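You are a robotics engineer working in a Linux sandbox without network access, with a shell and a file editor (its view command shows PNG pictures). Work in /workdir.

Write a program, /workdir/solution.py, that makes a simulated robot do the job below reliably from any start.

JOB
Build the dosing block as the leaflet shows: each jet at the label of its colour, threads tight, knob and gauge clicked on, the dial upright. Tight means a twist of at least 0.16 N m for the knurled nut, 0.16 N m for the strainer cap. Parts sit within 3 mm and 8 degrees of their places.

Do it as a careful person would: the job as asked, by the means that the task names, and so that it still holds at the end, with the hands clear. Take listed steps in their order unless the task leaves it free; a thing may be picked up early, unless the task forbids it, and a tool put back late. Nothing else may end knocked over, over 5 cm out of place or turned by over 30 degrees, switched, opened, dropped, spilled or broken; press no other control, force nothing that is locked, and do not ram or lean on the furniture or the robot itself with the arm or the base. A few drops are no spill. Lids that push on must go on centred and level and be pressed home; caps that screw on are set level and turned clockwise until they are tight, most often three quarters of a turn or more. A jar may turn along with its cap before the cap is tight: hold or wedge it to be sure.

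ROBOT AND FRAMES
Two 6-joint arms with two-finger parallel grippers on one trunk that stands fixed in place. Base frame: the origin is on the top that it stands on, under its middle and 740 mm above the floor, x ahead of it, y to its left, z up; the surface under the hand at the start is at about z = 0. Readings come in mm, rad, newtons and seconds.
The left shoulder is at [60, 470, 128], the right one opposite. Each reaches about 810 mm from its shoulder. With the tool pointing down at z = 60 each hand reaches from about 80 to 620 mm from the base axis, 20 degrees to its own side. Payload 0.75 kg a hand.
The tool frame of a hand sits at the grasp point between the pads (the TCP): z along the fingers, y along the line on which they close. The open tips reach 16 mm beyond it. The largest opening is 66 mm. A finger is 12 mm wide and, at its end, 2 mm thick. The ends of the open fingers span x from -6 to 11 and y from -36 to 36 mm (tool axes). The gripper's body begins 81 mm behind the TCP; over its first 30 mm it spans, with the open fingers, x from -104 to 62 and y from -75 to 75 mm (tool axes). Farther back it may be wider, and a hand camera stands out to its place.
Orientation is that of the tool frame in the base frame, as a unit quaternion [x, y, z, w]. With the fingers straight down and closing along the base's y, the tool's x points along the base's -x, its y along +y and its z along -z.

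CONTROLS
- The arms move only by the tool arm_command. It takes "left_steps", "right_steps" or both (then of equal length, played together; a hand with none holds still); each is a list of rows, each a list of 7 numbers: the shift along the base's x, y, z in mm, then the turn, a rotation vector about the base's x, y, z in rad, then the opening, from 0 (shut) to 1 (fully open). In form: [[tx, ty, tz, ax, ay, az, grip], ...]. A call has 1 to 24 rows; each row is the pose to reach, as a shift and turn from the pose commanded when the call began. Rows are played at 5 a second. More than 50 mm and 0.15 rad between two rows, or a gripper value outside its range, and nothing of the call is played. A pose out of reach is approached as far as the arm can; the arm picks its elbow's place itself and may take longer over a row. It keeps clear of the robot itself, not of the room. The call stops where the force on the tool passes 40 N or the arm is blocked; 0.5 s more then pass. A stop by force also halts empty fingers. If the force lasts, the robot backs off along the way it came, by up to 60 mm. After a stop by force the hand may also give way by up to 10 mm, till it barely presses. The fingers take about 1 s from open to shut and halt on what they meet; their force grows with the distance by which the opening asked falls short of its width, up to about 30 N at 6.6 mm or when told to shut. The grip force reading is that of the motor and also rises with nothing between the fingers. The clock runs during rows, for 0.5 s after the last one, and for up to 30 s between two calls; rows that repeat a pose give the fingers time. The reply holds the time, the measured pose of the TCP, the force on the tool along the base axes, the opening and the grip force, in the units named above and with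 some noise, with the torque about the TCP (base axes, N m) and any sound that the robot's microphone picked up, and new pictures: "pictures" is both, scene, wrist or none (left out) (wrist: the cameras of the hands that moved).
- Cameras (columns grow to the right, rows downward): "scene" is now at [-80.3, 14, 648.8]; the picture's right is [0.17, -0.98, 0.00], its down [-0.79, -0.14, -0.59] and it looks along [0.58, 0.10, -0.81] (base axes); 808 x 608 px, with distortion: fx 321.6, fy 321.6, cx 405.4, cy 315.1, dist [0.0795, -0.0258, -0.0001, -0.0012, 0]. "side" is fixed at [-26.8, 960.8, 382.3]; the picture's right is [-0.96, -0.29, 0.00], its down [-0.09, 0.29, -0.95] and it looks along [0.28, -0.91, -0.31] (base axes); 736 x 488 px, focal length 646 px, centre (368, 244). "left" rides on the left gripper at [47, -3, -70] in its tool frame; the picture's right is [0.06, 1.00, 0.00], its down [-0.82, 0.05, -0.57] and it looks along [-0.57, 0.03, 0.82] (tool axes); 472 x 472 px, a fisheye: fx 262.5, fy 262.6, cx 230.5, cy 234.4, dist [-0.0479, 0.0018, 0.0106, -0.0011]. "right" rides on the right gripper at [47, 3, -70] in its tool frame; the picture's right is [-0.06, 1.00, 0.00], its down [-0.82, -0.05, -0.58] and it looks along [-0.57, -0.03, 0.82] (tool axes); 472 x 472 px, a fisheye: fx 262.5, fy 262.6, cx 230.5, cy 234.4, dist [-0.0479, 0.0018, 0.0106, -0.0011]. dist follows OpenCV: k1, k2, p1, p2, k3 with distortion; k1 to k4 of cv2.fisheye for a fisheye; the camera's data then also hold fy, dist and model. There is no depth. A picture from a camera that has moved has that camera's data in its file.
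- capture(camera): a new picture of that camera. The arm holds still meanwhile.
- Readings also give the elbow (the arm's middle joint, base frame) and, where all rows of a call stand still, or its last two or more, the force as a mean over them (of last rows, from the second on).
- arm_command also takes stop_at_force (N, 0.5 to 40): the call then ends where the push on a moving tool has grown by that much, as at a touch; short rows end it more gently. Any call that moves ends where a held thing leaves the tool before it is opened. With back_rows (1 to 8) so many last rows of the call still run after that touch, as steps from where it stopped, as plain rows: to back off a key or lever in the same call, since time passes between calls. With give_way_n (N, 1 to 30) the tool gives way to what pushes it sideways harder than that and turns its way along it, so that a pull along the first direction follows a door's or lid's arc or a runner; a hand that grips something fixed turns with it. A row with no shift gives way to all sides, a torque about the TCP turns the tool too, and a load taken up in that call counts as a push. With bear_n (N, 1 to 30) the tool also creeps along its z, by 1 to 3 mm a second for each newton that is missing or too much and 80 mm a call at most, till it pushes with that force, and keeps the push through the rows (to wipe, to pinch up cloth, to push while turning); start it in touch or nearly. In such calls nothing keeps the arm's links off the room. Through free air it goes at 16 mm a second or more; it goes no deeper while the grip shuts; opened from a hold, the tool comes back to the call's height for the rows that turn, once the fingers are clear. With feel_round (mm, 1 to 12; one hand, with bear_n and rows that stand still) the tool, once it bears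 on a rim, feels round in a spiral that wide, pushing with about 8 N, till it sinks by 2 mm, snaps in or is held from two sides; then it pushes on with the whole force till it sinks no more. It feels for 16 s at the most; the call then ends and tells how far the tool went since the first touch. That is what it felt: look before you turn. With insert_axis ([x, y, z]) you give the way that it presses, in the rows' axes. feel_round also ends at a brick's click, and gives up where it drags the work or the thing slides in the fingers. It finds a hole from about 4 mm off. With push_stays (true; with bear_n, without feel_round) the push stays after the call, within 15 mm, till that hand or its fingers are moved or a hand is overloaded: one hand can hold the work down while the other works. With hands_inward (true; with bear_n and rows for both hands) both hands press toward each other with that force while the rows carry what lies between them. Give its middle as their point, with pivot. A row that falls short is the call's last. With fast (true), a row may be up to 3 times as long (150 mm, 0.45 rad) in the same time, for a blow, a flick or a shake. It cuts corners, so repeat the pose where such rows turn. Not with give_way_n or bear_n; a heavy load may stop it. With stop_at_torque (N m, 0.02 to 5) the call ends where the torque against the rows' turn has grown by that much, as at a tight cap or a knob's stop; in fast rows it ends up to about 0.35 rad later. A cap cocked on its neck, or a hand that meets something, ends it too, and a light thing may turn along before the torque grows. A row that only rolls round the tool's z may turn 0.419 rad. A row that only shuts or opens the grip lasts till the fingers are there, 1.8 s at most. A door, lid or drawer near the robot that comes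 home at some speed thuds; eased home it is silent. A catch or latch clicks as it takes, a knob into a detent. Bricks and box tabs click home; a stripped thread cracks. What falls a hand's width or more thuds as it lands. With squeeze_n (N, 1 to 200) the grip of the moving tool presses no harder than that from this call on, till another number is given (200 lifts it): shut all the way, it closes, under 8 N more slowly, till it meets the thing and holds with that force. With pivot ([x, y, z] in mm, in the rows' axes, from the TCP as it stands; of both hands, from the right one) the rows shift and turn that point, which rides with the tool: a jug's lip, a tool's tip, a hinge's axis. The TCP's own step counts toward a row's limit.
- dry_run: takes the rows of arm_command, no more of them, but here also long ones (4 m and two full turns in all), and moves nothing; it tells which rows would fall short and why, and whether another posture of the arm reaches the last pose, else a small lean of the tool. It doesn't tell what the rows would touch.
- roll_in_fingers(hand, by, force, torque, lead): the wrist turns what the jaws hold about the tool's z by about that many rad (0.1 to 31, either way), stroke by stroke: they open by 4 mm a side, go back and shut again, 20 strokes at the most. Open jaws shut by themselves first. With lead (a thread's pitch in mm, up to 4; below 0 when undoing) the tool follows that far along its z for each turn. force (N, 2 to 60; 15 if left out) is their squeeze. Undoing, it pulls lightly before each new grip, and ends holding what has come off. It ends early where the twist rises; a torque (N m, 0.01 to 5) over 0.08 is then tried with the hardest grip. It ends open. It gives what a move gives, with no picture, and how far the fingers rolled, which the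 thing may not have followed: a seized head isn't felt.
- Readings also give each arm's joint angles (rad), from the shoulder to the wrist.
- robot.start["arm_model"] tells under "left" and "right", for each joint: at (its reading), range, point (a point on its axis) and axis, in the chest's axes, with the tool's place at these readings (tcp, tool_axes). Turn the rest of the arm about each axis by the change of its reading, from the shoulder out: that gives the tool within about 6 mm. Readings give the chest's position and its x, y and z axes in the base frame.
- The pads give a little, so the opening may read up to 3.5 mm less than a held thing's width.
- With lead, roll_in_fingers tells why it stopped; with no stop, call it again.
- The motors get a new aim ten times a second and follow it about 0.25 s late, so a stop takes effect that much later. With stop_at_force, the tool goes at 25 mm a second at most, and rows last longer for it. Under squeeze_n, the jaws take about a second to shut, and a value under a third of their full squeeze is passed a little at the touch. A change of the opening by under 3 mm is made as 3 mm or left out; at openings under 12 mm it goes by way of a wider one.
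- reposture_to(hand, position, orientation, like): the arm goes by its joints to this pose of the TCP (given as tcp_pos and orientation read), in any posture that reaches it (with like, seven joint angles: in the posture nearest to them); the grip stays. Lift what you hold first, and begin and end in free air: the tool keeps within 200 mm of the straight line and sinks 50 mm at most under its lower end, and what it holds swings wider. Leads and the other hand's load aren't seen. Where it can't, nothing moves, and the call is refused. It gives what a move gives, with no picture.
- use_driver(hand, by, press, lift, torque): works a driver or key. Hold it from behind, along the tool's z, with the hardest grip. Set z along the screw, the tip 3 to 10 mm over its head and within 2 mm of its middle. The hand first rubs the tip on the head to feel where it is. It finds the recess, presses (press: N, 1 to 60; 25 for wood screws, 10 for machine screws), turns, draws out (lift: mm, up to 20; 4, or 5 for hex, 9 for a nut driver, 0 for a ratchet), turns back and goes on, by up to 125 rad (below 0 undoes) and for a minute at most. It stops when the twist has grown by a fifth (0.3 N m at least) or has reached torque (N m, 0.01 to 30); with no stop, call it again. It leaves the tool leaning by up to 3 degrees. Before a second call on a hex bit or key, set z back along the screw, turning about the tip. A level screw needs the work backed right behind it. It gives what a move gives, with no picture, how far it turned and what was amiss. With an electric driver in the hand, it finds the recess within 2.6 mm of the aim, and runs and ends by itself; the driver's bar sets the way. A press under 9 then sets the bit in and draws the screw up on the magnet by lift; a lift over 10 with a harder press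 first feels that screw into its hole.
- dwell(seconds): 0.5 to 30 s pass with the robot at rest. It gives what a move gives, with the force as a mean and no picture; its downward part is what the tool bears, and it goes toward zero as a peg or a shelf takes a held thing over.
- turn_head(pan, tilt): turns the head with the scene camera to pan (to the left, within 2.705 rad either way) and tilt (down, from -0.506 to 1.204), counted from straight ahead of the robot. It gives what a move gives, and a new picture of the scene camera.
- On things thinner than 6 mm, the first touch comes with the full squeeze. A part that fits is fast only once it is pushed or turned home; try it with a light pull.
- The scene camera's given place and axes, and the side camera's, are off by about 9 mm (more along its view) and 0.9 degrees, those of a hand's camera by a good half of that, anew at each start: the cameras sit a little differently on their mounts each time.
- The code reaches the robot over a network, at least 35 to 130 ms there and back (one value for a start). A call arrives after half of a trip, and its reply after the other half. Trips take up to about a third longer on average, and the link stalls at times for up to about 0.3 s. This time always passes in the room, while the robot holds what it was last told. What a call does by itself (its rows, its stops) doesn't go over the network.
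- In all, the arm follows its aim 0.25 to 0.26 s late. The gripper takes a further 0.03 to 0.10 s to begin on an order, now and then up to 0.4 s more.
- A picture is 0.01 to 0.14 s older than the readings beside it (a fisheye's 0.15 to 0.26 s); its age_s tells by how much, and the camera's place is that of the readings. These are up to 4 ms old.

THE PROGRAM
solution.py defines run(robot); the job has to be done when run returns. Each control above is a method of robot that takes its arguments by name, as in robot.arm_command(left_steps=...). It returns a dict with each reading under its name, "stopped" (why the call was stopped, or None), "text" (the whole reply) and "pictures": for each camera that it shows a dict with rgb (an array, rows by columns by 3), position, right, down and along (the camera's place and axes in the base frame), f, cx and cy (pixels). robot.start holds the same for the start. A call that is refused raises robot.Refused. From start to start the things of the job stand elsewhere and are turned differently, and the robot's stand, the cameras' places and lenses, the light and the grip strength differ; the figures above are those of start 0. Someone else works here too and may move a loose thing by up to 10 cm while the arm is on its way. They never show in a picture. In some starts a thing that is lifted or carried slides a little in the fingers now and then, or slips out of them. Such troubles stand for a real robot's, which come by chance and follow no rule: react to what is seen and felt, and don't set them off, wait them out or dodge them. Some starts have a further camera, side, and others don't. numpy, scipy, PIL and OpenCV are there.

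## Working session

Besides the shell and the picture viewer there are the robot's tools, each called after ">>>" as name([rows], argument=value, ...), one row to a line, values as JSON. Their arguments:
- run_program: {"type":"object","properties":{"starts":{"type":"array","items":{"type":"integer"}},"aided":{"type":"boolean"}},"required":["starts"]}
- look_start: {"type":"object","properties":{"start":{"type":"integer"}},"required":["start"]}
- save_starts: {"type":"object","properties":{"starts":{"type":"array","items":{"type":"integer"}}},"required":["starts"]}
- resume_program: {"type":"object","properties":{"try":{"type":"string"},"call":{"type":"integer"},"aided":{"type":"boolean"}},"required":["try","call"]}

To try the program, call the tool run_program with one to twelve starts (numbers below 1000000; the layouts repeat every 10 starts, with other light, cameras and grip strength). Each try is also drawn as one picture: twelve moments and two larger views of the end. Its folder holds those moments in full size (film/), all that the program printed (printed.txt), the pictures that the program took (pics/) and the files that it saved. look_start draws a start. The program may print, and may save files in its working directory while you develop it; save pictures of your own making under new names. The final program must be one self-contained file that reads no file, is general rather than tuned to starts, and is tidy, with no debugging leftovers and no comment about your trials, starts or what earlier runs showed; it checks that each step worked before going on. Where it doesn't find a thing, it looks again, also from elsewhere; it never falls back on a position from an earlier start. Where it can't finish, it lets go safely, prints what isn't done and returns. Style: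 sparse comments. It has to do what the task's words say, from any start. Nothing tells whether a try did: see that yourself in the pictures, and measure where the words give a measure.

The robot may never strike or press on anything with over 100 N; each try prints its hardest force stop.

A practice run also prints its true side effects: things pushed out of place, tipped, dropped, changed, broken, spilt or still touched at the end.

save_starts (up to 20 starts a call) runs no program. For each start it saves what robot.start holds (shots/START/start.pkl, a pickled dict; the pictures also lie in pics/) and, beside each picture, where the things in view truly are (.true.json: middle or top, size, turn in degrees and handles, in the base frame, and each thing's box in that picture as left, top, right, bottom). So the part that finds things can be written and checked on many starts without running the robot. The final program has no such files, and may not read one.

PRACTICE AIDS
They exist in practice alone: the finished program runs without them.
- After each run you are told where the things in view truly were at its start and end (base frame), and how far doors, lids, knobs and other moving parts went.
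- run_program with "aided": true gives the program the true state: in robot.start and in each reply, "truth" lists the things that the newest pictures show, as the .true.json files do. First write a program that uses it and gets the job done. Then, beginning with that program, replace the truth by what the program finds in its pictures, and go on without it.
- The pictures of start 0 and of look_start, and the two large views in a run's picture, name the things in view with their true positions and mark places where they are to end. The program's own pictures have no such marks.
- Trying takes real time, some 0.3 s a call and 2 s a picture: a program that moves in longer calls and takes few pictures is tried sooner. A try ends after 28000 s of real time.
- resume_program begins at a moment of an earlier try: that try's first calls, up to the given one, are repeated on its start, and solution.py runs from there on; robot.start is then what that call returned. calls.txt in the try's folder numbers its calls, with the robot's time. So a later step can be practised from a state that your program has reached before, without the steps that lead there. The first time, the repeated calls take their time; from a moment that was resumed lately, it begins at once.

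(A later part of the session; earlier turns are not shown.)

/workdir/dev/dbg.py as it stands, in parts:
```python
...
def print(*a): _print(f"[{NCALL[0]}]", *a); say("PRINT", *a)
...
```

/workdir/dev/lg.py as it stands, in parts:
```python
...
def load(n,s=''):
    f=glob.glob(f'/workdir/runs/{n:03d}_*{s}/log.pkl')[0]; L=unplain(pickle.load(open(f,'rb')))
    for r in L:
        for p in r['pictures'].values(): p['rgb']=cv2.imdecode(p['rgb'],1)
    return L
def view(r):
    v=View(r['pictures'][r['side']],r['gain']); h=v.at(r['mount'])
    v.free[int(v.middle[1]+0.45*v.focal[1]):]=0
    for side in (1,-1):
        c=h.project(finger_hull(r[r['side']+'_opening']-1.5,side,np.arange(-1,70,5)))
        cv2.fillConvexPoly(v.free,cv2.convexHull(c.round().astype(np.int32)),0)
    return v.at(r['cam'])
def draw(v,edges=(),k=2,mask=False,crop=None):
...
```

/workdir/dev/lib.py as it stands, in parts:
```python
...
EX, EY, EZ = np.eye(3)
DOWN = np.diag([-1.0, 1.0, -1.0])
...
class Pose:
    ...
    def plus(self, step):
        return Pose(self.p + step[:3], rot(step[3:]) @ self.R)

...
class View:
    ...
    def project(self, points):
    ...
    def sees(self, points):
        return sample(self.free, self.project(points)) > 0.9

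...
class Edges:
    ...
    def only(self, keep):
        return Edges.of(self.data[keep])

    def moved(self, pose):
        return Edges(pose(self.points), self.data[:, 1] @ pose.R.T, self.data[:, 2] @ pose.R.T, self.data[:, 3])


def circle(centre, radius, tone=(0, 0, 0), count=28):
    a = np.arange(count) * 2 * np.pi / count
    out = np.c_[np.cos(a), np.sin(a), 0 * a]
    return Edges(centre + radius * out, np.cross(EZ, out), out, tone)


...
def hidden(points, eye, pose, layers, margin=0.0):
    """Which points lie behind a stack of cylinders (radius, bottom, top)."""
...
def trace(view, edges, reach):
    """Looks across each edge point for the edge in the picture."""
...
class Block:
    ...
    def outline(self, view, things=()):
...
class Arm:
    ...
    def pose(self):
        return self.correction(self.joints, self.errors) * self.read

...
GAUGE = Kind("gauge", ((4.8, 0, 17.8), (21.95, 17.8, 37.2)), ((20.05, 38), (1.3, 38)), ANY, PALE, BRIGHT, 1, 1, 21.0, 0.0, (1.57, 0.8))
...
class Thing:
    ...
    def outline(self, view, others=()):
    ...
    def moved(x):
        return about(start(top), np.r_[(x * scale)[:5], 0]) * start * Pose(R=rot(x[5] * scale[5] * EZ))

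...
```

```bash
cd /workdir/dev; cat p1_vision.py
```

```text
"""Builds the dosing block: valves, jets, hose tails, nuts, strainer, cap, gauge, knob.

Each arm first calibrates itself with its hand camera on the block. All parts are then
found, gripped, set and checked by fitting their outlines to the pictures.
Lengths are in mm, angles in rad.
"""
import copy
import functools
import itertools
from dataclasses import dataclass

import cv2
import numpy as np
from scipy.optimize import least_squares
from scipy.spatial.transform import Rotation

EX, EY, EZ = np.eye(3)
DOWN = np.diag([-1.0, 1.0, -1.0])
SPINS = np.arange(24) * np.pi / 12


class Trouble(Exception):
    """A step did not work."""


def rot(vector):
    return cv2.Rodrigues(np.asarray(vector, float).reshape(3))[0]


def rotvec(matrix):
    return Rotation.from_matrix(matrix).as_rotvec()


def norm(vector):
    return float(np.linalg.norm(vector))


def apart(one, other):
    return norm((one - other)[:2])


def unit(vectors):
    return vectors / np.maximum(np.linalg.norm(vectors, axis=-1, keepdims=True), 1e-9)


def wrap(angle):
    return (angle + np.pi) % (2 * np.pi) - np.pi


def cheapest(options):
    return min(options, key=lambda option: option[0], default=(np.inf, None))


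def heading(angle):
    return np.array([np.cos(angle), np.sin(angle), 0.0])


def bearing(vector):
    return float(np.arctan2(vector[1], vector[0]))


def swing(start, end):
    """The shortest rotation from one direction to another."""
    axis = np.cross(start, end)
    return rot(unit(axis) * np.arctan2(norm(axis), start @ end))


class Pose:
    def __init__(self, p=(0, 0, 0), R=np.eye(3)):
        self.p, self.R = np.array(p, float), np.array(R, float)

    def __mul__(self, other):
        return Pose(self(other.p), self.R @ other.R)

    def __call__(self, points):
        return np.asarray(points, float) @ self.R.T + self.p

    def inv(self):
        return Pose(-self.p @ self.R, self.R.T)

    def up(self, height):
        return Pose(self.p + height * EZ, self.R)

    def minus(self, other):
        return np.r_[self.p - other.p, rotvec(self.R @ other.R.T)]

    def plus(self, step):
        return Pose(self.p + step[:3], rot(step[3:]) @ self.R)

    @property
    def axis(self):
        return self.R[:, 2]

    @property
    def tilt(self):
        return float(np.arccos(np.clip(self.R[2, 2], -1, 1)))


def about(centre, step):
    """A shift with a turn about the given point."""
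    R = rot(step[3:])
    return Pose(centre + step[:3] - R @ centre, R)


# ---------------------------------------------------------------- pictures

def sample(image, uv):
    flat = np.nan_to_num(uv.reshape(-1, 2), nan=-9).clip(-9, 9999).astype(np.float32)
    count = len(flat)
    flat = np.resize(flat, (-(-count // 256), 256, 2))
    values = cv2.remap(image, flat, None, cv2.INTER_LINEAR)
    return values.reshape(-1, *image.shape[2:])[:count].reshape(uv.shape[:-1] + image.shape[2:])


def edge_directions(rgb, faint):
    """Each pixel's direction of change as a doubled angle, of length near one at a clear edge."""
    dy, dx = np.gradient(np.log(rgb + 20), axis=(0, 1))
    slope = ((dx + 1j * dy) ** 2).sum(-1)
    return slope / (abs(slope) + faint)


class View:
    """A picture with its lens, its place, and a mask of what is not hidden by the hand."""

    def __init__(self, picture, gain=np.ones(3)):
        self.pose = Pose(picture["position"], np.array([picture[k] for k in ("right", "down", "along")]).T)
        self.focal = np.array([picture["f"], picture.get("fy", picture["f"])])
        self.middle = np.array([picture["cx"], picture["cy"]])
        self.dist = list(picture.get("dist", [0] * 5))
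        self.fisheye = picture.get("model") == "fisheye"
        self.rgb = cv2.GaussianBlur(picture["rgb"].astype(np.float32), (0, 0), 0.7) * np.float32(gain)
        self.free = np.zeros(self.rgb.shape[:2], np.float32)
        self.free[4:-4, 4:-4] = 1
        if self.fisheye:
            v, u = np.indices(self.free.shape)
            self.free *= np.hypot(u - self.middle[0], v - self.middle[1]) < 0.97 * self.focal[0]
        top = self.free[:len(self.free) // 2] > 0
        self.level = float(np.median(self.rgb[:len(top)][top].mean(1)))
        slopes = edge_directions(self.rgb, 0.002)
        self.slopes = cv2.GaussianBlur(np.dstack([slopes.real, slopes.imag]).astype(np.float32), (0, 0), 1.2)

    def at(self, pose):
        view = copy.copy(self)
        view.pose = pose
        return view

    def project(self, points):
        x, y, z = np.moveaxis((points - self.pose.p) @ self.pose.R, -1, 0)
        k = self.dist
        if self.fisheye:
            r = np.maximum(np.hypot(x, y), 1e-9)
            t = np.minimum(np.arctan2(r, z), 1.6)
            scale = t * np.polyval([k[3], k[2], k[1], k[0], 1], t * t) / r
            x, y = x * scale, y * scale
        else:
            x, y = x / np.maximum(z, 1), y / np.maximum(z, 1)
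            r2 = np.minimum(x * x + y * y, 2.5)
            scale = np.polyval([k[4], k[1], k[0], 1], r2)
            x, y = (x * scale + 2 * k[2] * x * y + k[3] * (r2 + 2 * x * x),
                    y * scale + 2 * k[3] * x * y + k[2] * (r2 + 2 * y * y))
        return np.stack([x, y], -1) * self.focal + self.middle

    def colours(self, points):
        return sample(self.rgb, self.project(points))

    def sees(self, points):
        return sample(self.free, self.project(points)) > 0.9

    def scale(self, point):
        """Pixels to a millimetre at that point."""
        return self.focal[0] / norm(point - self.pose.p)


def grid(centre, half, step, turn=0.0):
    line = np.arange(-half, half + step / 2, step)
    return centre + line[None, :, None] * heading(turn) + line[:, None, None] * heading(turn + np.pi / 2)


def chroma(rgb):
    return rgb / (rgb.sum(-1, keepdims=True) + 15)


# ---------------------------------------------------------------- outlines

class Edges:
    """Points on a model's edges: place, direction, outward side, and the change of colour
    that is expected on going outward (zero where it isn't known)."""

    def __init__(self, points, along, outward, tone=(0, 0, 0)):
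        self.data = np.stack(np.broadcast_arrays(points, along, outward, np.array(tone, float)), 1)

    @staticmethod
    def of(data):
        return Edges(*data.transpose(1, 0, 2))

    @staticmethod
    def join(parts):
        return Edges.of(np.concatenate([part.data for part in parts]))

    @property
    def points(self):
        return self.data[:, 0]

    def only(self, keep):
        return Edges.of(self.data[keep])

    def moved(self, pose):
        return Edges(pose(self.points), self.data[:, 1] @ pose.R.T, self.data[:, 2] @ pose.R.T, self.data[:, 3])


def circle(centre, radius, tone=(0, 0, 0), count=28):
    a = np.arange(count) * 2 * np.pi / count
    out = np.c_[np.cos(a), np.sin(a), 0 * a]
    return Edges(centre + radius * out, np.cross(EZ, out), out, tone)


def line(start, end, outward, count, tone=(0, 0, 0)):
    start, end = np.array(start, float), np.array(end, float)
    t = (np.arange(count)[:, None] + 1) / (count + 1)
    return Edges(start + t * (end - start), unit(end - start), np.array(outward, float), tone)


def rectangle(centre, half, step, tone=(0, 0, 0)):
    sides = []
    for sign, (a, b) in itertools.product((1, -1), ((0, 1), (1, 0))):
        out, along = sign * np.eye(3)[a], np.eye(3)[b] * half[b]
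        middle = centre + out * half[a]
        sides.append(line(middle - along, middle + along, out, max(3, int(2 * half[b] / step)), tone))
    return Edges.join(sides)


def hidden(points, eye, pose, layers, margin=0.0):
    """Which points lie behind a stack of cylinders (radius, bottom, top)."""
    inverse = pose.inv()
    points, eye = inverse(points), inverse(eye)
    ray = eye - points
    rise = np.where(abs(ray[:, 2]) < 1e-6, 1e-6, ray[:, 2])
    nearest = -(points[:, :2] * ray[:, :2]).sum(1) / np.maximum((ray[:, :2] ** 2).sum(1), 1e-9)
    result = np.zeros(len(points), bool)
    for radius, bottom, top in layers:
        ends = np.sort([(z - points[:, 2]) / rise for z in (bottom - margin, top + margin)], 0)
        first, last = np.maximum(ends[0], 0), np.minimum(ends[1], 1)
        t = np.clip(nearest, first, last)[:, None]
        result |= (first < last) & (np.linalg.norm((points + t * ray)[:, :2], axis=1) < radius + margin)
    return result


@dataclass
class Match:
    motion: Pose
    score: float
    seen: float
    info: np.ndarray


def trace(view, edges, reach):
    """Looks across each edge point for the edge in the picture."""
    points, along, outward, tone = edges.data.transpose(1, 0, 2)
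    uv = view.project(points)
    normal = unit(view.project(points + 0.1 * along) - uv)[:, ::-1] * [1, -1]
    normal *= np.where(((view.project(points + 0.1 * outward) - uv) * normal).sum(1) < 0, -1, 1)[:, None]
    steps = np.arange(-reach - 1, reach + 1.01, 0.25)
    profile = sample(view.rgb, uv[:, None] + normal[:, None] * steps[:, None])
    level = (profile[:, 6:] + profile[:, :-6]).mean(2, keepdims=True) / 2
    change = (profile[:, 6:] - profile[:, :-6]) * np.sqrt(140 / (level + 20))
    steps = steps[3:-3]
    strength = np.where(tone.any(1)[:, None], (change * tone[:, None]).sum(2), np.linalg.norm(change, axis=2) / 1.7)
    peak = np.zeros(strength.shape, bool)
    peak[:, 1:-1] = (strength[:, 1:-1] >= strength[:, 2:]) & (strength[:, 1:-1] > strength[:, :-2])
    merit = np.sqrt(strength.clip(0)) * peak * np.exp(-0.5 * (steps / reach) ** 2)
    best, rows = merit.argmax(1).clip(1, len(steps) - 2), np.arange(len(uv))
    a, b, c = (strength[rows, best + k] for k in (-1, 0, 1))
    offset = steps[best] + 0.125 * np.clip((a - c) / np.minimum(a - 2 * b + c, -1e-6), -1, 1)
    found = uv + normal * offset[:, None]
    return found, normal, (merit[rows, best] > 0) & (b > 7) & (sample(view.free, found) > 0.9)


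def align(view, edges, centre, spread, reaches):
    """Moves a model rigidly till its edges lie on the picture's. The spread is the expected
    size of the shift and of the turn about the centre."""
    scale = np.diag(np.array(spread, float))
    x, info, score = np.zeros(6), np.eye(6), 0.0
    shown = edges
    for reach in reaches:
        shown = edges.only(view.sees(about(centre, scale @ x)(edges.points)))
        if len(shown.points) < 8:
            return Match(Pose(), 0.0, 0.0, np.zeros((6, 6)))
        found, normal, good = trace(view, shown.moved(about(centre, scale @ x)), reach)

        def misfit(x):
            return ((view.project(about(centre, scale @ x)(shown.points)) - found) * normal).sum(1)

        error = misfit(x)
        slope = np.array([misfit(x + 1e-3 * e) - error for e in np.eye(6)]).T / 1e-3
        start = x
        for width in (reach / 2, reach / 3, reach / 5, reach / 5):
            weight = good / (1 + ((error + slope @ (x - start)) / width) ** 2) / max(0.8, reach / 4) ** 2
            info = slope.T @ (slope * weight[:, None])
            x = np.linalg.solve(info + np.eye(6), slope.T @ (weight * (slope @ start - error)))
        score = float(np.mean(good & (abs(misfit(x)) < 0.9)))
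    inverse = np.linalg.pinv(scale)
    return Match(about(centre, scale @ x), score, len(shown.points) / len(edges.points), inverse.T @ info @ inverse)


# ---------------------------------------------------------------- the block

LABEL_TONES = {"green": (0.5, -0.6, 0.1), "blue": (0.6, 0.1, -0.7), "red": (-0.7, 0.35, 0.35)}
LIGHTER = np.full(3, 1 / 3)
OFF_BRASS = (-0.7, -0.2, 0.3)
BLOCK_TINT = np.array([0.88, 1.0, 1.09])
PITCH, ROW, DECK = 75.0, 36.0, 33.0
PORTS = [np.array([k * PITCH, ROW, DECK + 27.0]) for k in (-1, 0, 1)]
STRAINER_PORT = np.array([-PITCH, -ROW, DECK + 16.7])
SPINDLE = np.array([0.0, -ROW, DECK + 5.6])
SOCKET = np.array([PITCH, -ROW, DECK + 12.6])
LABELS = [np.array([k * PITCH, 4.0, DECK]) for k in (-1, 0, 1)]
BOSSES = [(Pose(p), [(r, DECK - p[2], h)]) for p, r, h in
          [*((p, 14.5, 0) for p in PORTS), (STRAINER_PORT, 14.5, 0), (SOCKET, 10.7, 0), (SPINDLE, 11, 0)]]
BOSSES.append((Pose(SPINDLE), [(4, 0, 12)]))


class Block:
    def __init__(self, pose, colours):
        self.pose, self.colours = pose, colours
        parts = [rectangle(p, (31, 7.2), 4, LABEL_TONES[c]) for p, c in zip(LABELS, colours)]
        for port in (*PORTS, STRAINER_PORT):
            parts += [circle(port, 10.5, LIGHTER), circle(port, 14.5, -LIGHTER)]
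        parts += [circle(SOCKET, 5.6, (0.7, 0.3, -0.2), 16), circle(SOCKET, 10.7, OFF_BRASS),
                  circle(SPINDLE, 11.0, OFF_BRASS), rectangle((DECK - 2.1) * EZ, (111.9, 65.8), 6)]
        self.edges = Edges.join(parts)

    def outline(self, view, things=()):
        edges = self.edges.moved(self.pose)
        covered = np.zeros(len(edges.points), bool)
        for pose, layers in BOSSES:
            covered |= hidden(edges.points, view.pose.p, self.pose * pose, layers, -0.4)
        for thing in things:
            covered |= hidden(edges.points, view.pose.p, thing.pose, thing.kind.layers, 1.5)
        return edges.only(~covered)

    def white_balance(self, view):
        points = self.pose([[x, y, DECK] for x in (-45, -38, -30, 30, 38, 45) for y in (-50, -35, -20, 25, 40, 55)])
        grey = np.median(view.colours(points[view.sees(points)]), 0) / BLOCK_TINT
        return grey.mean() / grey


def label_rows(view, centre, half):
    """The likeliest places for a row of three labels, as blocks facing either way."""
    step, found = 2.0, []
    for turn in np.arange(0, np.pi, np.pi / 40):
        points = grid(np.r_[centre[:2], DECK], half + 110, step, turn)
        r, g, b = np.moveaxis(chroma(view.colours(points)) * view.sees(points)[..., None], -1, 0)
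        maps = {}
        for colour, tint in (("green", g - (r + b) / 2), ("blue", b - (r + g) / 2), ("red", r - (g + b) / 2)):
            bar = cv2.blur(tint, (27, 5))
            maps[colour] = (bar - np.maximum(np.roll(bar, 8, 0), np.roll(bar, -8, 0))).clip(0, 0.15) + 0.004
        for colours in itertools.permutations(maps):
            merit = np.prod([np.roll(maps[c], -int(k * PITCH / step), 1) for k, c in zip((-1, 0, 1), colours)], 0)
            merit = cv2.GaussianBlur(merit, (0, 0), 1)[55:-55, 55:-55]
            at = np.unravel_index(merit.argmax(), merit.shape)
            found.append((merit[at], points[55:-55, 55:-55][at], turn, colours))
    _, middle, turn, colours = max(found, key=lambda entry: entry[0])
    poses = [Pose(middle, rot(angle * EZ)) * Pose(-LABELS[1]) for angle in (turn, turn + np.pi)]
    return [Block(poses[0], colours), Block(poses[1], colours[::-1])]


def find_block(view, centre, half, things=(), colours=None):
    """The block as this picture shows it, and how well it matches."""
    results = []
    for block in label_rows(view, centre, half):
        if colours in (None, block.colours):
            sharp = view.scale(block.pose.p)
            reaches = [max(1.5, mm * sharp) for mm in (9, 9, 7, 5, 3, 2, 1.2, 1.2)]
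            tilt = 0.06 if view.fisheye else 0.015
            match = align(view, block.outline(view, things), block.pose.p, (8, 8, 10, tilt, tilt, 0.06), reaches)
            block.pose = match.motion * block.pose
            results.append((match.score * min(1, match.seen / 0.3), block))
    return max(results, key=lambda entry: entry[0], default=(0.0, None))
```

```bash
cd /workdir/dev; ls /workdir; cat rg.sh sh3.py sh4.py ds.py ev2.py mkset.py res.sh cl.py; ls /workdir/runs 2>/dev/null | tail -30
```

```text
dev
pics
runs
shots
solution.py
start0
# rg.sh run start from to
awk -F'[][]' -v a=$3 -v b=$4 '$2+0>=a && $2+0<=b' /workdir/runs/$(printf %03d $1)_start$2/say.txt | cut -c1-${5:-200}
from lg import *
import lib; lib.VERBOSE=False
ims=[]
for a in sys.argv[2:]:
    st,cs=a.split(':'); L=load(int(sys.argv[1]),f'start{st}')
    for c in cs.split(','):
        r=[r for r in L if r['n']>=int(c) and 'cam' in r][0]; v=view(r)
        th=[Thing([k for k in KINDS if k.name==n][0],p) for n,p in r.get('things',[])]
        im=draw(v,[t.outline(v) for t in th],k=1); cv2.putText(im,f"{st}:{r['n']} {r['side']} {r['tool'].p.round()}",(5,15),0,.5,(255,255,0),1); ims.append(im)
while len(ims)%4: ims.append(ims[0]*0)
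cv2.imwrite('/tmp/a.png',np.vstack([np.hstack(ims[i:i+4]) for i in range(0,len(ims),4)])[...,::-1])
# sh4.py run st:call,call ... : zoomed crops round the noted thing, plain and with outline
from lg import *
import lib; lib.VERBOSE=False
ims=[]
for a in sys.argv[2:]:
    st,cs=a.split(':'); L=load(int(sys.argv[1]),f'start{st}')
    for c in cs.split(','):
        r=[r for r in L if r['n']>=int(c) and 'cam' in r][0]; v=view(r)
        th=[Thing([k for k in KINDS if k.name==n][0],p) for n,p in r.get('things',[])]
        c=th[0].middle
        a=draw(v,[],k=3,crop=(c,60)); b=draw(v,[t.outline(v) for t in th],k=3,crop=(c,60))
        cv2.putText(a,f"{st}:{r['n']}",(5,15),0,.5,(255,255,0),1); ims.append(np.vstack([a,b]))
cv2.imwrite('/tmp/a.png',np.hstack(ims)[...,::-1])
from lg import *
import lib; lib.VERBOSE=False
K={k.name:k for k in KINDS}
def dataset(run): return unplain(pickle.load(open(f'/tmp/set{run}.pkl','rb')))
def getview(r):
    r=dict(r,pictures={n:dict(p,rgb=cv2.imdecode(p['rgb'],1)) for n,p in r['pictures'].items()}); return view(r)
def truth(r): return [(t['name'].replace('pressure ',''),np.array(t['centre'],float),t['tilt']) for t in r.get('truth',[]) if 'block' not in t['name']]
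def shown(v,k,p): return apart(p,v.pose.p)<0.9*v.pose.p[2] and v.sees(p+circle(0*EZ,k.radius+12).points).all()
# ev2.py run kinds.. : fallen things found or not
from ds import *
import collections,os,time
cv2.setNumThreads(1)
from multiprocessing import Pool
D=dataset(int(sys.argv[1])); want=sys.argv[2:]
def one(i):
    r=D[i]; out=[]; B=r['B']
    T=[t for t in truth(r) if t[2]>20 and t[1][2]>0 and any(w in t[0] for w in want) and apart(t[1],r['cam'].p)<0.9*r['cam'].p[2]]
    if not T: return out
    v=getview(r)
    for n,p,tl in T:
        k=K[n]
        if not shown(v,k,p): continue
        tried=[]; _s=lib.settle
        def spy(view,trials):
            res=_s(view,trials); tried.extend(res); return res
        lib.settle=spy
        F=lib.detect(v,k,p,60,2.0,lambda q:True,True); lib.settle=_s
        near=lambda t:apart(t.middle,p)<18
        ok=[f for f in F if near(f) and abs(f.pose.tilt*57.3-tl)<20]
        info=[(round(t.score,2),round(t.pose.tilt*57.3),round(t.colour_share(v),2),int(t.right_way_round(v)),round(t.lowest)) for t in sorted(tried,key=lambda t:-t.score) if near(t)][:2]
        out.append((n.split()[-1],tl,r['cam'].p[2]<200,'ok' if ok else 'wrong' if any(map(near,F)) else 'miss',r['start'],r['n'],ok[0].score if ok else 0,info))
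    return out
R=sum(Pool(2).map(one,range(len(D)),4),[])
C=collections.defaultdict(list)
for x in R: C[x[0],x[1]>135,x[2]].append(x)
for key,xs in sorted(C.items()):
    c=collections.Counter(x[3] for x in xs); print(key[0],'inv' if key[1] else 'lie','near' if key[2] else 'far',dict(c),np.percentile([x[6] for x in xs if x[6]] or [0],[0,20,50]))
    for x in [x for x in xs if x[3]!='ok'][:int(os.environ.get('N',3))]: print('    ',x[3],x[4],x[5],'t',x[1],x[7])
# mkset.py run : pictures with open fingers and their truth, in one file
import pickle,glob,sys
out=[]
for d in sorted(glob.glob(f'/workdir/runs/{int(sys.argv[1]):03d}_*')):
    L=pickle.load(open(d+'/log.pkl','rb')); B=None; seen=set()
    for r in L:
        if 'block' in r: B=r['block']
        if 'cam' in r and r[r['side']+'_opening']>60 and r['n']>45 and B is not None:
            key=(r['side'],tuple((r['tool'][1]/12).round()),tuple((r['tool'][2][:,0]*3).round()),str([t['centre'] for t in r.get('truth',[]) if t['tilt']>20]))
            if key in seen: continue
            seen.add(key); out.append(dict(r,start=int(d.split('start')[1]),B=B,text='',args=''))
pickle.dump(out,open(f'/tmp/set{sys.argv[1]}.pkl','wb')); print(len(out))
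# res.sh TRYDIR CALL [extra]
cd /workdir/dev
cat > xr.py <<F
SAVE=True
def run(robot):
    job=restore(robot,"$(ls -d /workdir/runs/$1*)/state_$2.pkl")
    ${3:-job.work()}
F
python build.py debug xr.py
import pickle,sys,glob
import numpy as np
from scipy.spatial.transform import Rotation
np.set_printoptions(suppress=True,linewidth=200)
d=glob.glob(f'/workdir/runs/{int(sys.argv[1]):03d}_start{sys.argv[2]}')[0]
L=pickle.load(open(d+'/log.pkl','rb'))
for a in sys.argv[3:]:
  lo,hi=map(int,a.split('-'))
  for r in L:
    if lo<=r['n']<=hi and 'left_tcp_pos' in r and r['call']!='start':
        s='right' if 'right_steps' in r['args'] else 'left'
        st=r['args'].get(s+'_steps',[[0]*7]); ax=Rotation.from_quat(r[s+'_orientation']).as_matrix()[:,2]
        print(r['n'],s[0],len(st),np.round(st[-1][:3]).astype(int),'p',np.round(r[s+'_tcp_pos']).astype(int),'ax',ax.round(1),'q',np.round(r[s+'_joint angles'],1)[[0,1,3,4,5,6]],'gap',r[s+'_opening'],'F',np.round(r[s+'_ft_force']).astype(int),r.get('heard',''),(r.get('stopped') or '')[30:55])
021_start22
021_start23
021_start24
021_start25
021_start26
021_start27
021_start28
021_start29
022_start29
023_start30
023_start31
023_start32
023_start33
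023_start34
023_start35
023_start36
023_start37
023_start38
023_start39
024_start36
025_start30
025_start31
025_start32
025_start33
025_start34
025_start35
025_start36
025_start37
025_start38
025_start39
```

```bash
cd /workdir/dev; cat lg.py; ls -la /tmp/set25.pkl; export OMP_NUM_THREADS=1 OPENBLAS_NUM_THREADS=1; for s in 30 31 32 33 34 35 36 37 38 39; do echo == $s; grep -n -i "gauge" /workdir/runs/025_start$s/say.txt | grep -v observed | grep -v loose | cut -d: -f2- | cut -c1-130 | head -12; done
```

```text
import pickle,glob,numpy as np,cv2,sys
from lib import *
from cam import sheet
def unplain(x):
    if isinstance(x,tuple) and len(x)==3 and isinstance(x[0],str) and x[0]=='Pose': return Pose(x[1],x[2])
    if isinstance(x,dict): return {k:unplain(v) for k,v in x.items()}
    if isinstance(x,list): return [unplain(v) for v in x]
    return x
def load(n,s=''):
    f=glob.glob(f'/workdir/runs/{n:03d}_*{s}/log.pkl')[0]; L=unplain(pickle.load(open(f,'rb')))
    for r in L:
        for p in r['pictures'].values(): p['rgb']=cv2.imdecode(p['rgb'],1)
    return L
def view(r):
    v=View(r['pictures'][r['side']],r['gain']); h=v.at(r['mount'])
    v.free[int(v.middle[1]+0.45*v.focal[1]):]=0
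    for side in (1,-1):
        c=h.project(finger_hull(r[r['side']+'_opening']-1.5,side,np.arange(-1,70,5)))
        cv2.fillConvexPoly(v.free,cv2.convexHull(c.round().astype(np.int32)),0)
    return v.at(r['cam'])
def draw(v,edges=(),k=2,mask=False,crop=None):
    im=cv2.resize(v.rgb.clip(0,255).astype('u1'),None,fx=k,fy=k,interpolation=cv2.INTER_CUBIC)
    if mask:
        m=cv2.resize(v.free,None,fx=k,fy=k)<.5; im[m]=im[m]*.7+[60,0,60]
    for i,e in enumerate(edges):
        P=e.points if hasattr(e,'points') else e
        for u in v.project(P): cv2.circle(im,tuple(int(x) for x in ((u+.5)*k-.5).round()),1,[(255,0,255),(0,255,255),(255,0,0),(0,255,0)][i%4],-1)
    if crop is not None:
        c,h=crop; u=(v.project(c)*k).astype(int); h*=k; im=np.pad(im,((h,h),(h,h),(0,0)))[max(u[1],0):max(u[1],0)+2*h,max(u[0],0):max(u[0],0)+2*h]
    return im
class Rb:
    def __init__(s,st): s.start=st
-rw-r--r-- 1 agent agent 257366551 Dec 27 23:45 /tmp/set25.pkl
== 30
[1239] seen gauge [ 132.1  -185.98    0.72] 2.46 0.95 -173.33
[1247] PRINT SABOTAGE drop gauge [ 135. -186.  119.]
[1258] seen gauge [ 139.36 -188.09   -1.21] 2.21 0.95 -170.86
[1294] seen gauge [150.35 -57.94   0.59] 1.66 0.95 -90.26
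[1297] seen gauge [151.26 -58.98   0.04] 0.93 0.93 -90.14
[1336] PLACED gauge 0.95 [ 0.41  0.65 -0.61  0.8  -0.58 -0.  ]
== 31
[1445] seen gauge [ 181.19 -289.25   -1.09] 2.15 0.95 -74.09
[1453] PRINT SABOTAGE tilt gauge [ 181. -286.  103.]
[1465] seen gauge [ 176.34 -204.53   32.78] 177.99 0.73 179.98
[1468] seen gauge [ 177.79 -206.26   33.03] 177.44 0.7 180.0
[1480] PRINT attempt 2: the fingers missed the gauge
[1485] seen gauge [ 176.28 -204.64   32.84] 177.3 0.66 179.99
[1488] seen gauge [ 177.75 -206.89   33.16] 179.46 0.72 -179.94
[1529] PRINT attempt 3: the gauge is not where it was seen
[1546] PRINT attempt 4: the gauge is not where it was seen
[1590] PRINT attempt 5: no gauge is to be found within reach
[1633] PRINT attempt 6: no gauge is to be found within reach
[1633] PRINT SKIPPED gauge
== 32
[1630] seen gauge [  47.28 -173.61   -1.84] 2.28 0.95 -49.59
[1638] PRINT SABOTAGE tilt gauge [  61. -175.  104.]
[1652] PRINT attempt 2: the gauge is not where it was seen
[1665] PRINT attempt 3: the gauge is not where it was seen
[1681] PRINT attempt 4: the gauge is not where it was seen
[1695] PRINT attempt 5: the gauge is not where it was seen
[1708] PRINT attempt 6: the gauge is not where it was seen
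[1708] PRINT SKIPPED gauge
== 33
[1072] PRINT not done: strainer cap, gauge, flow knob
== 34
[1674] seen gauge [ 251.48 -254.64    2.83] 3.24 0.96 -149.97
[1683] PRINT SABOTAGE drop gauge [ 246. -256.   96.]
[1694] seen gauge [ 245.42 -258.96    3.4 ] 2.32 0.96 -146.35
[1714] PRINT attempt 3: the gauge is not where it was seen
[1722] PRINT attempt 4: the gauge is not where it was seen
== 35
[1288] seen gauge [ 188.58 -168.12   -2.1 ] 2.38 0.96 84.93
[1295] PRINT SABOTAGE drop gauge [ 184. -166.  115.]
[1307] seen gauge [ 179.6  -169.      1.82] 46.16 0.95 88.34
[1311] PRINT attempt 2: the gauge is not where it was seen
[1348] PRINT attempt 3: the gauge is not where it was seen
[1355] PRINT attempt 4: the gauge is not where it was seen
[1360] PRINT attempt 5: the gauge is not where it was seen
[1365] PRINT attempt 6: the gauge is not where it was seen
[1365] PRINT SKIPPED gauge
== 36
[1210] seen gauge [ 251.85 -212.59    7.88] 2.26 0.95 -89.35
[1218] PRINT SABOTAGE tilt gauge [ 253. -213.  111.]
[1231] seen gauge [ 387.6  -236.72    5.45] 44.88 0.83 171.28
[1273] seen gauge [158.35 -47.12   0.19] 1.1 0.95 0.42
[1308] PLACED gauge 0.95 [ 0.74  0.18 -0.87 -0.09 -1.37 -1.23]
== 37
[786] PRINT not done: hose tail, knurled nut, knurled nut, knurled nut, mesh strainer, strainer cap, gauge, flow knob
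== 38
[656] PRINT not done: hose tail, knurled nut, knurled nut, knurled nut, mesh strainer, strainer cap, gauge, flow knob
== 39
[1308] seen gauge [ 263.53 -213.52    7.05] 2.31 0.95 -88.92
[1316] PRINT SABOTAGE drop gauge [ 263. -215.   90.]
[1327] seen gauge [ 258.96 -219.97    8.29] 1.72 0.95 -90.01
[1363] seen gauge [133.06  80.92  -1.98] 2.07 0.95 0.96
[1403] PLACED gauge 0.95 [ 0.66  0.32 -0.94  0.6  -0.88  0.04]
```

```bash
cd /workdir/dev; export OMP_NUM_THREADS=1 OPENBLAS_NUM_THREADS=1; python sh3.py 25 31:1465,1468,1476,1485 32:1652 34:1714,1722 35:1311
```

```text
(no output)
```

View /tmp/a.png

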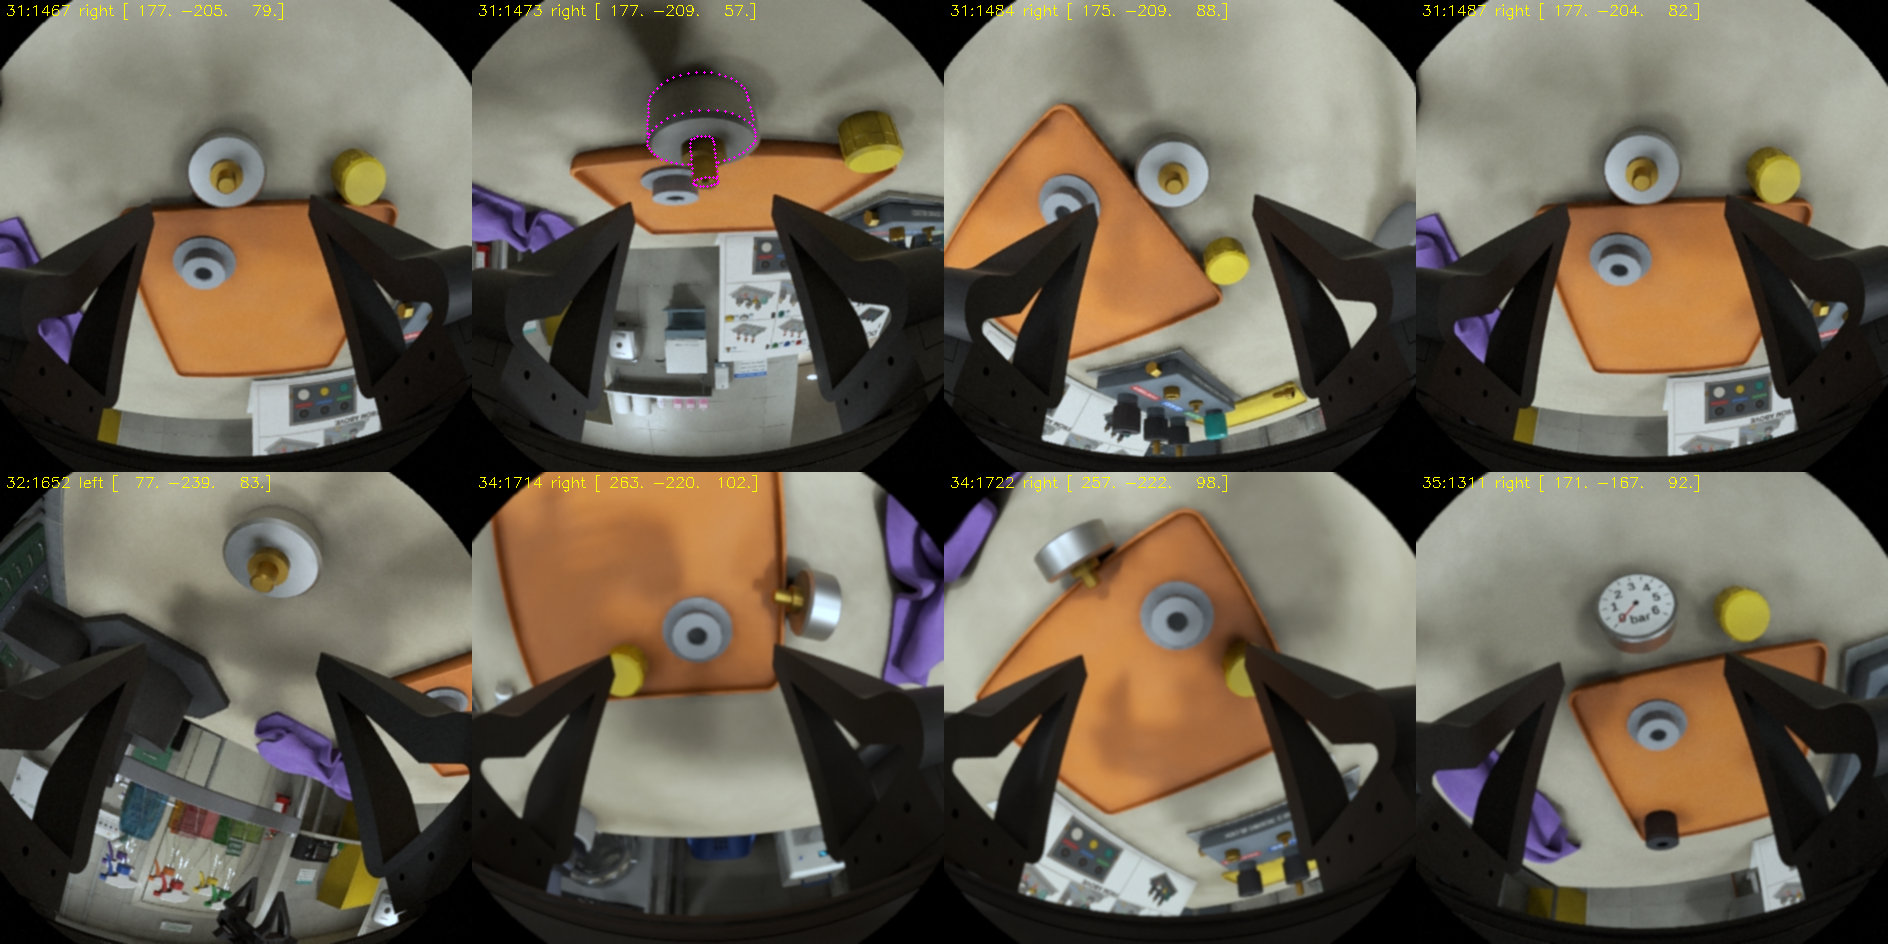

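```bash
cd /workdir/dev; export OMP_NUM_THREADS=1 OPENBLAS_NUM_THREADS=1; cat > g1.py <<'E'
from lg import *
import lib; lib.VERBOSE=False
L=load(25,'start31'); R=[r for r in L if 'cam' in r and r['n'] in (1465,1467,1468,1473,1484,1485,1487,1488)]
print([r['n'] for r in R])
ims=[]
for r in R[:5]:
    v=view(r); ims.append(draw(v,[],k=4,crop=(np.array([177,-205,20.]),55)))
L=load(25,'start34'); R2=[r for r in L if 'cam' in r and r['n'] in (1714,1722)]
for r in R2:
    v=view(r); 
    im=cv2.resize(v.rgb.clip(0,255).astype('u1'),None,fx=4,fy=4,interpolation=cv2.INTER_CUBIC)
    u=(335,130) if r['n']==1714 else (135,85)
    ims.append(im[(u[1]-55)*4:(u[1]+55)*4,(u[0]-55)*4:(u[0]+55)*4])
while len(ims)%4: ims.append(ims[0]*0)
cv2.imwrite('/tmp/a.png',np.vstack([np.hstack(ims[i:i+4]) for i in range(0,len(ims),4)])[...,::-1])
E
python g1.py
```

```text
[1467, 1473, 1484, 1487]
```

View /tmp/a.png

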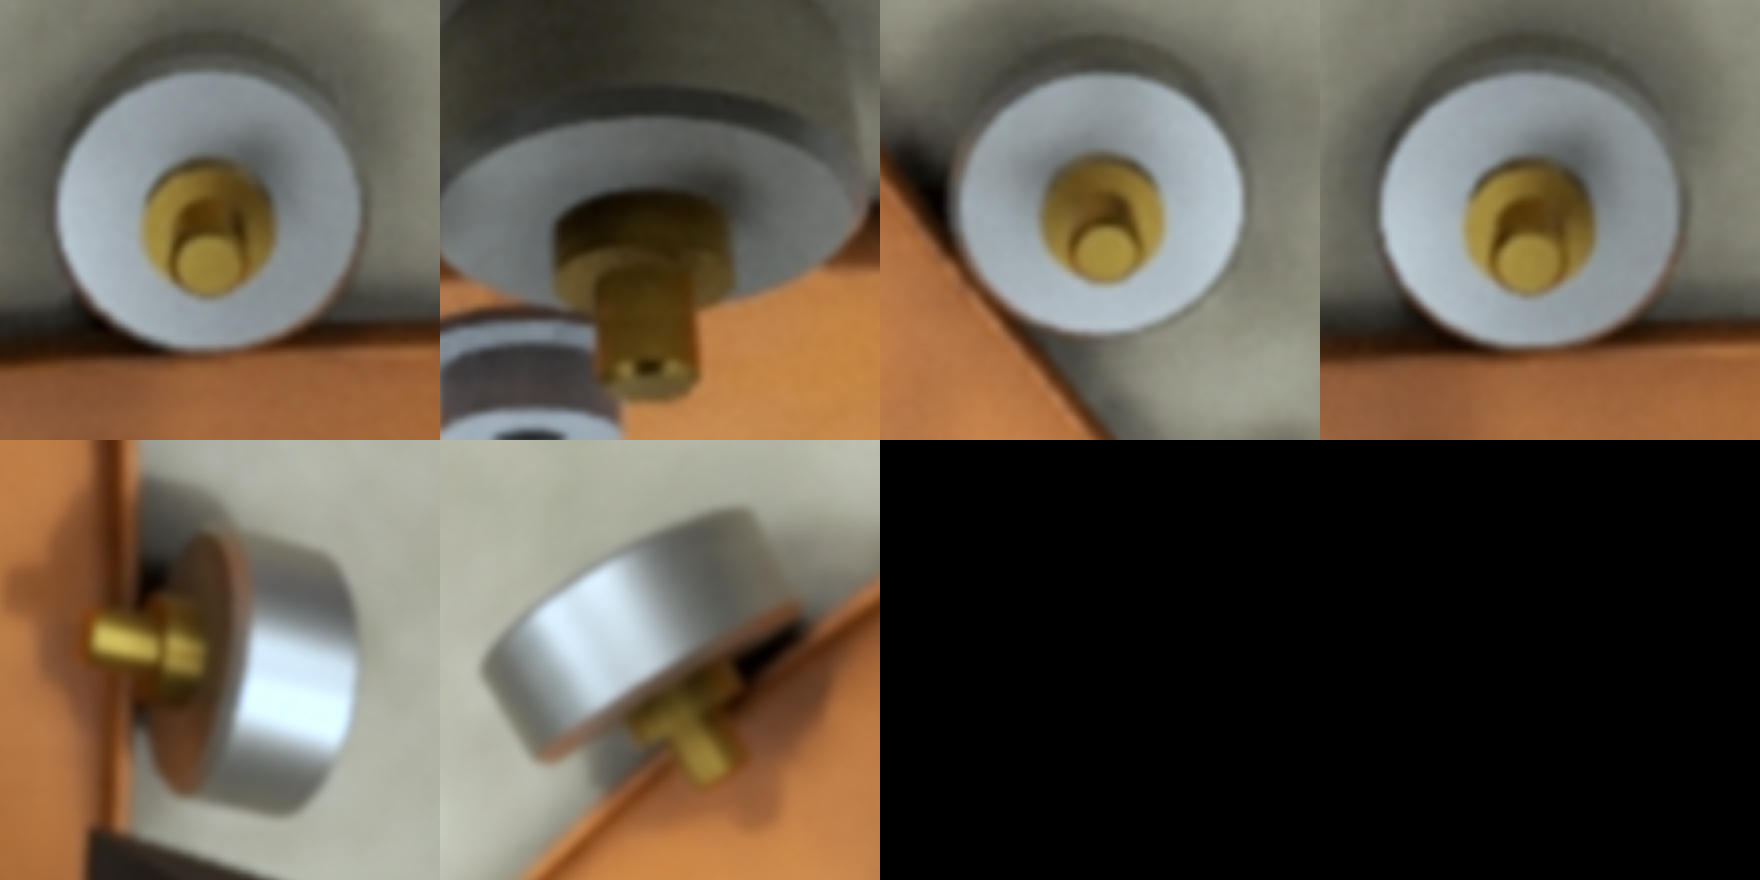

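```bash
cd /workdir/dev; export OMP_NUM_THREADS=1 OPENBLAS_NUM_THREADS=1; cat > g2.py <<'E'
from lg import *
import lib; lib.VERBOSE=False
from dataclasses import replace
L=load(25,'start31'); R=[r for r in L if 'cam' in r and r['n'] in (1467,1473,1484,1487)]
V=[view(r) for r in R]
L=load(25,'start34'); R2=[r for r in L if 'cam' in r and r['n'] in (1714,1722)]
V2=[view(r) for r in R2]
def kind(g):
    r0,h0,r1,h1,r2,h2=g
    return replace(GAUGE,name='g',layers=((r0,0,h0),(r1,h0,h1),(21.95,h2,37.2)),rings=((r2,h1),(20.05,38)))
def edges(g,pose,v):
    r0,h0,r1,h1,r2,h2=g
    k=kind(g); t=Thing(k,pose); return t.outline(v)
g=np.array([4.3,11,8.5,16,20,18.]); 
poses=[Pose([177,-205.5,38],DOWN) for v in V]
for it in range(8):
    reach=[6,5,4,3,2,2,1.5,1.5][it]
    # trace
    obs=[]
    for v,p in zip(V,poses):
        t=Thing(kind(g),p)
        parts=[]
        for idx,(ri,hi) in enumerate([(0,None),(2,1),(2,3),(4,3),(None,5),(None,-1)]):
            rad=g[ri] if ri is not None else 21.95; h=0 if hi is None else 37.2 if hi==-1 else g[hi]
            e=circle(h*EZ,rad,count=40).moved(p)
            keep=~hidden(e.points,v.pose.p,p,(*kind(g).layers,(g[4],g[3],g[5])),-0.25)&v.sees(e.points)
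            if keep.sum()<2: continue
            f,n,good=trace(v,e.only(keep),reach)
            ang=(np.arange(40)*2*np.pi/40)[keep]
            parts.append((ri,hi,ang[good],f[good],n[good]))
        obs.append(parts)
    def res(x):
        gg=x[:6]; out=[(gg-g)*0.05]
        for i,(v,parts) in enumerate(zip(V,obs)):
            p=poses[i].plus(np.r_[x[6+5*i:11+5*i],0]); out.append(x[6+5*i:11+5*i]*[.1,.1,.1,20,20]); out.append([(p.p[2]-38)*0.7])
            for ri,hi,a,f,n in parts:
                rad=gg[ri] if ri is not None else 21.95; h=0 if hi is None else 37.2 if hi==-1 else gg[hi]
                P=p(np.c_[rad*np.cos(a),rad*np.sin(a),h+0*a]); out.append(((v.project(P)-f)*n).sum(1))
        return np.concatenate(out)
    x=least_squares(res,np.r_[g,np.zeros(20)],loss='cauchy',f_scale=reach/4).x
    g=x[:6]; poses=[p.plus(np.r_[x[6+5*i:11+5*i],0]) for i,p in enumerate(poses)]
    print(g,[p.p.round(1).tolist() for p in poses])
ims=[draw(v,[Thing(kind(g),p).outline(v)],k=4,crop=(np.array([177,-205,20.]),65)) for v,p in zip(V,poses)]
cv2.imwrite('/tmp/a.png',np.hstack(ims)[...,::-1])
E
python g2.py
```

```text
[ 4.4  10.94  9.04 16.92 21.84 17.04] [[177.9, -206.7, 32.9], [178.8, -207.0, 37.1], [176.9, -205.0, 32.5], [177.9, -206.6, 32.7]]
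[ 4.54 11.2   9.36 16.94 21.89 16.96] [[177.8, -206.9, 33.1], [178.6, -207.0, 37.2], [176.7, -205.1, 33.3], [177.7, -206.8, 33.1]]
[ 4.56 11.21  9.3  16.85 21.86 16.86] [[177.8, -206.9, 33.4], [178.5, -207.0, 37.2], [176.7, -205.1, 33.6], [177.7, -206.9, 33.4]]
[ 4.53 11.26  9.26 16.72 21.86 16.78] [[177.8, -207.0, 33.5], [178.3, -207.0, 37.3], [176.6, -205.0, 33.5], [177.7, -206.8, 33.4]]
[ 4.53 11.34  9.24 17.09 21.91 17.09] [[177.9, -206.9, 33.3], [178.6, -207.0, 37.3], [176.5, -204.8, 33.1], [177.7, -206.8, 33.2]]
[ 4.53 11.33  9.26 17.09 21.93 17.09] [[177.9, -206.9, 33.2], [178.6, -206.9, 37.2], [176.5, -204.8, 32.9], [177.8, -206.8, 33.0]]
[ 4.52 11.36  9.22 17.16 21.93 17.15] [[177.9, -206.9, 33.2], [178.7, -206.9, 37.2], [176.4, -204.8, 32.9], [177.8, -206.8, 33.1]]
[ 4.53 11.35  9.22 17.15 21.94 17.15] [[177.9, -206.9, 33.2], [178.7, -206.9, 37.2], [176.4, -204.8, 32.9], [177.8, -206.8, 33.1]]
```

View /tmp/a.png

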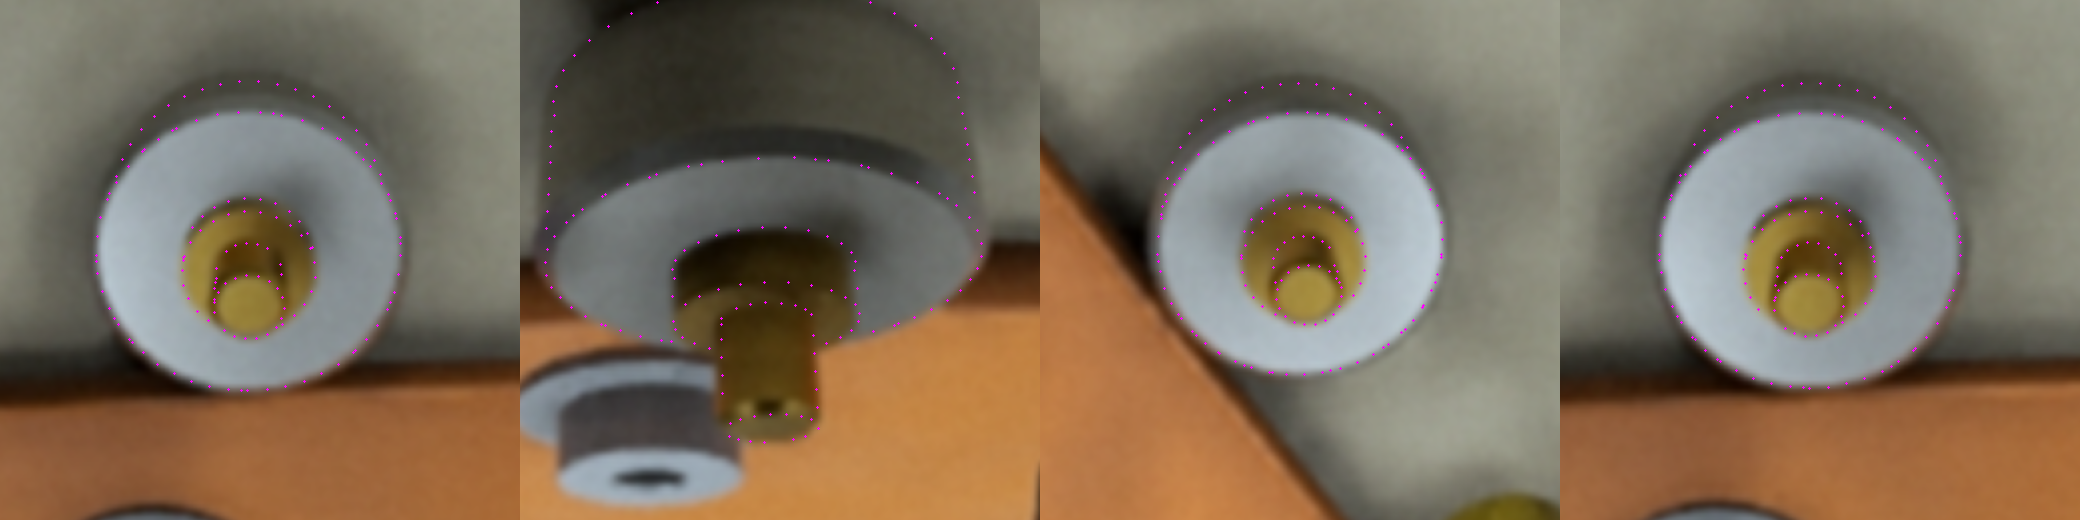

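```bash
cd /workdir/dev; export OMP_NUM_THREADS=1 OPENBLAS_NUM_THREADS=1; sed -i 's/g=np.array(\[4.3,11,8.5,16,20,18.\])/g=np.array([4.3,11,8.7,16.5,20.6,19.3])/; s/poses=\[Pose(\[177,-205.5,38\],DOWN) for v in V\]/poses=[Pose(p,DOWN) for p in ([177.9,-207.6,38],[178.7,-206.9,38],[177,-205.4,38],[177.8,-207.5,38])]/; s/reach=\[6,5,4,3,2,2,1.5,1.5\]/reach=[3,3,2.5,2,2,2,1.5,1.5]/; s/(p.p\[2\]-38)\*0.7/(p.p[2]-38)*5/; s/if keep.sum()<2: continue/if keep.sum()<2 or (ri is None and v is not V[1]): continue/' g2.py; python g2.py | tail -2
```

```text
[ 4.39 11.12  8.92 17.07 21.14 16.77] [[175.8, -206.7, 38.0], [178.1, -207.0, 37.4], [175.4, -206.8, 38.0], [175.6, -206.6, 38.0]]
[ 4.38 11.17  8.92 17.07 21.14 16.77] [[175.8, -206.8, 38.0], [178.1, -207.0, 37.4], [175.3, -206.7, 38.0], [175.6, -206.6, 38.0]]
```

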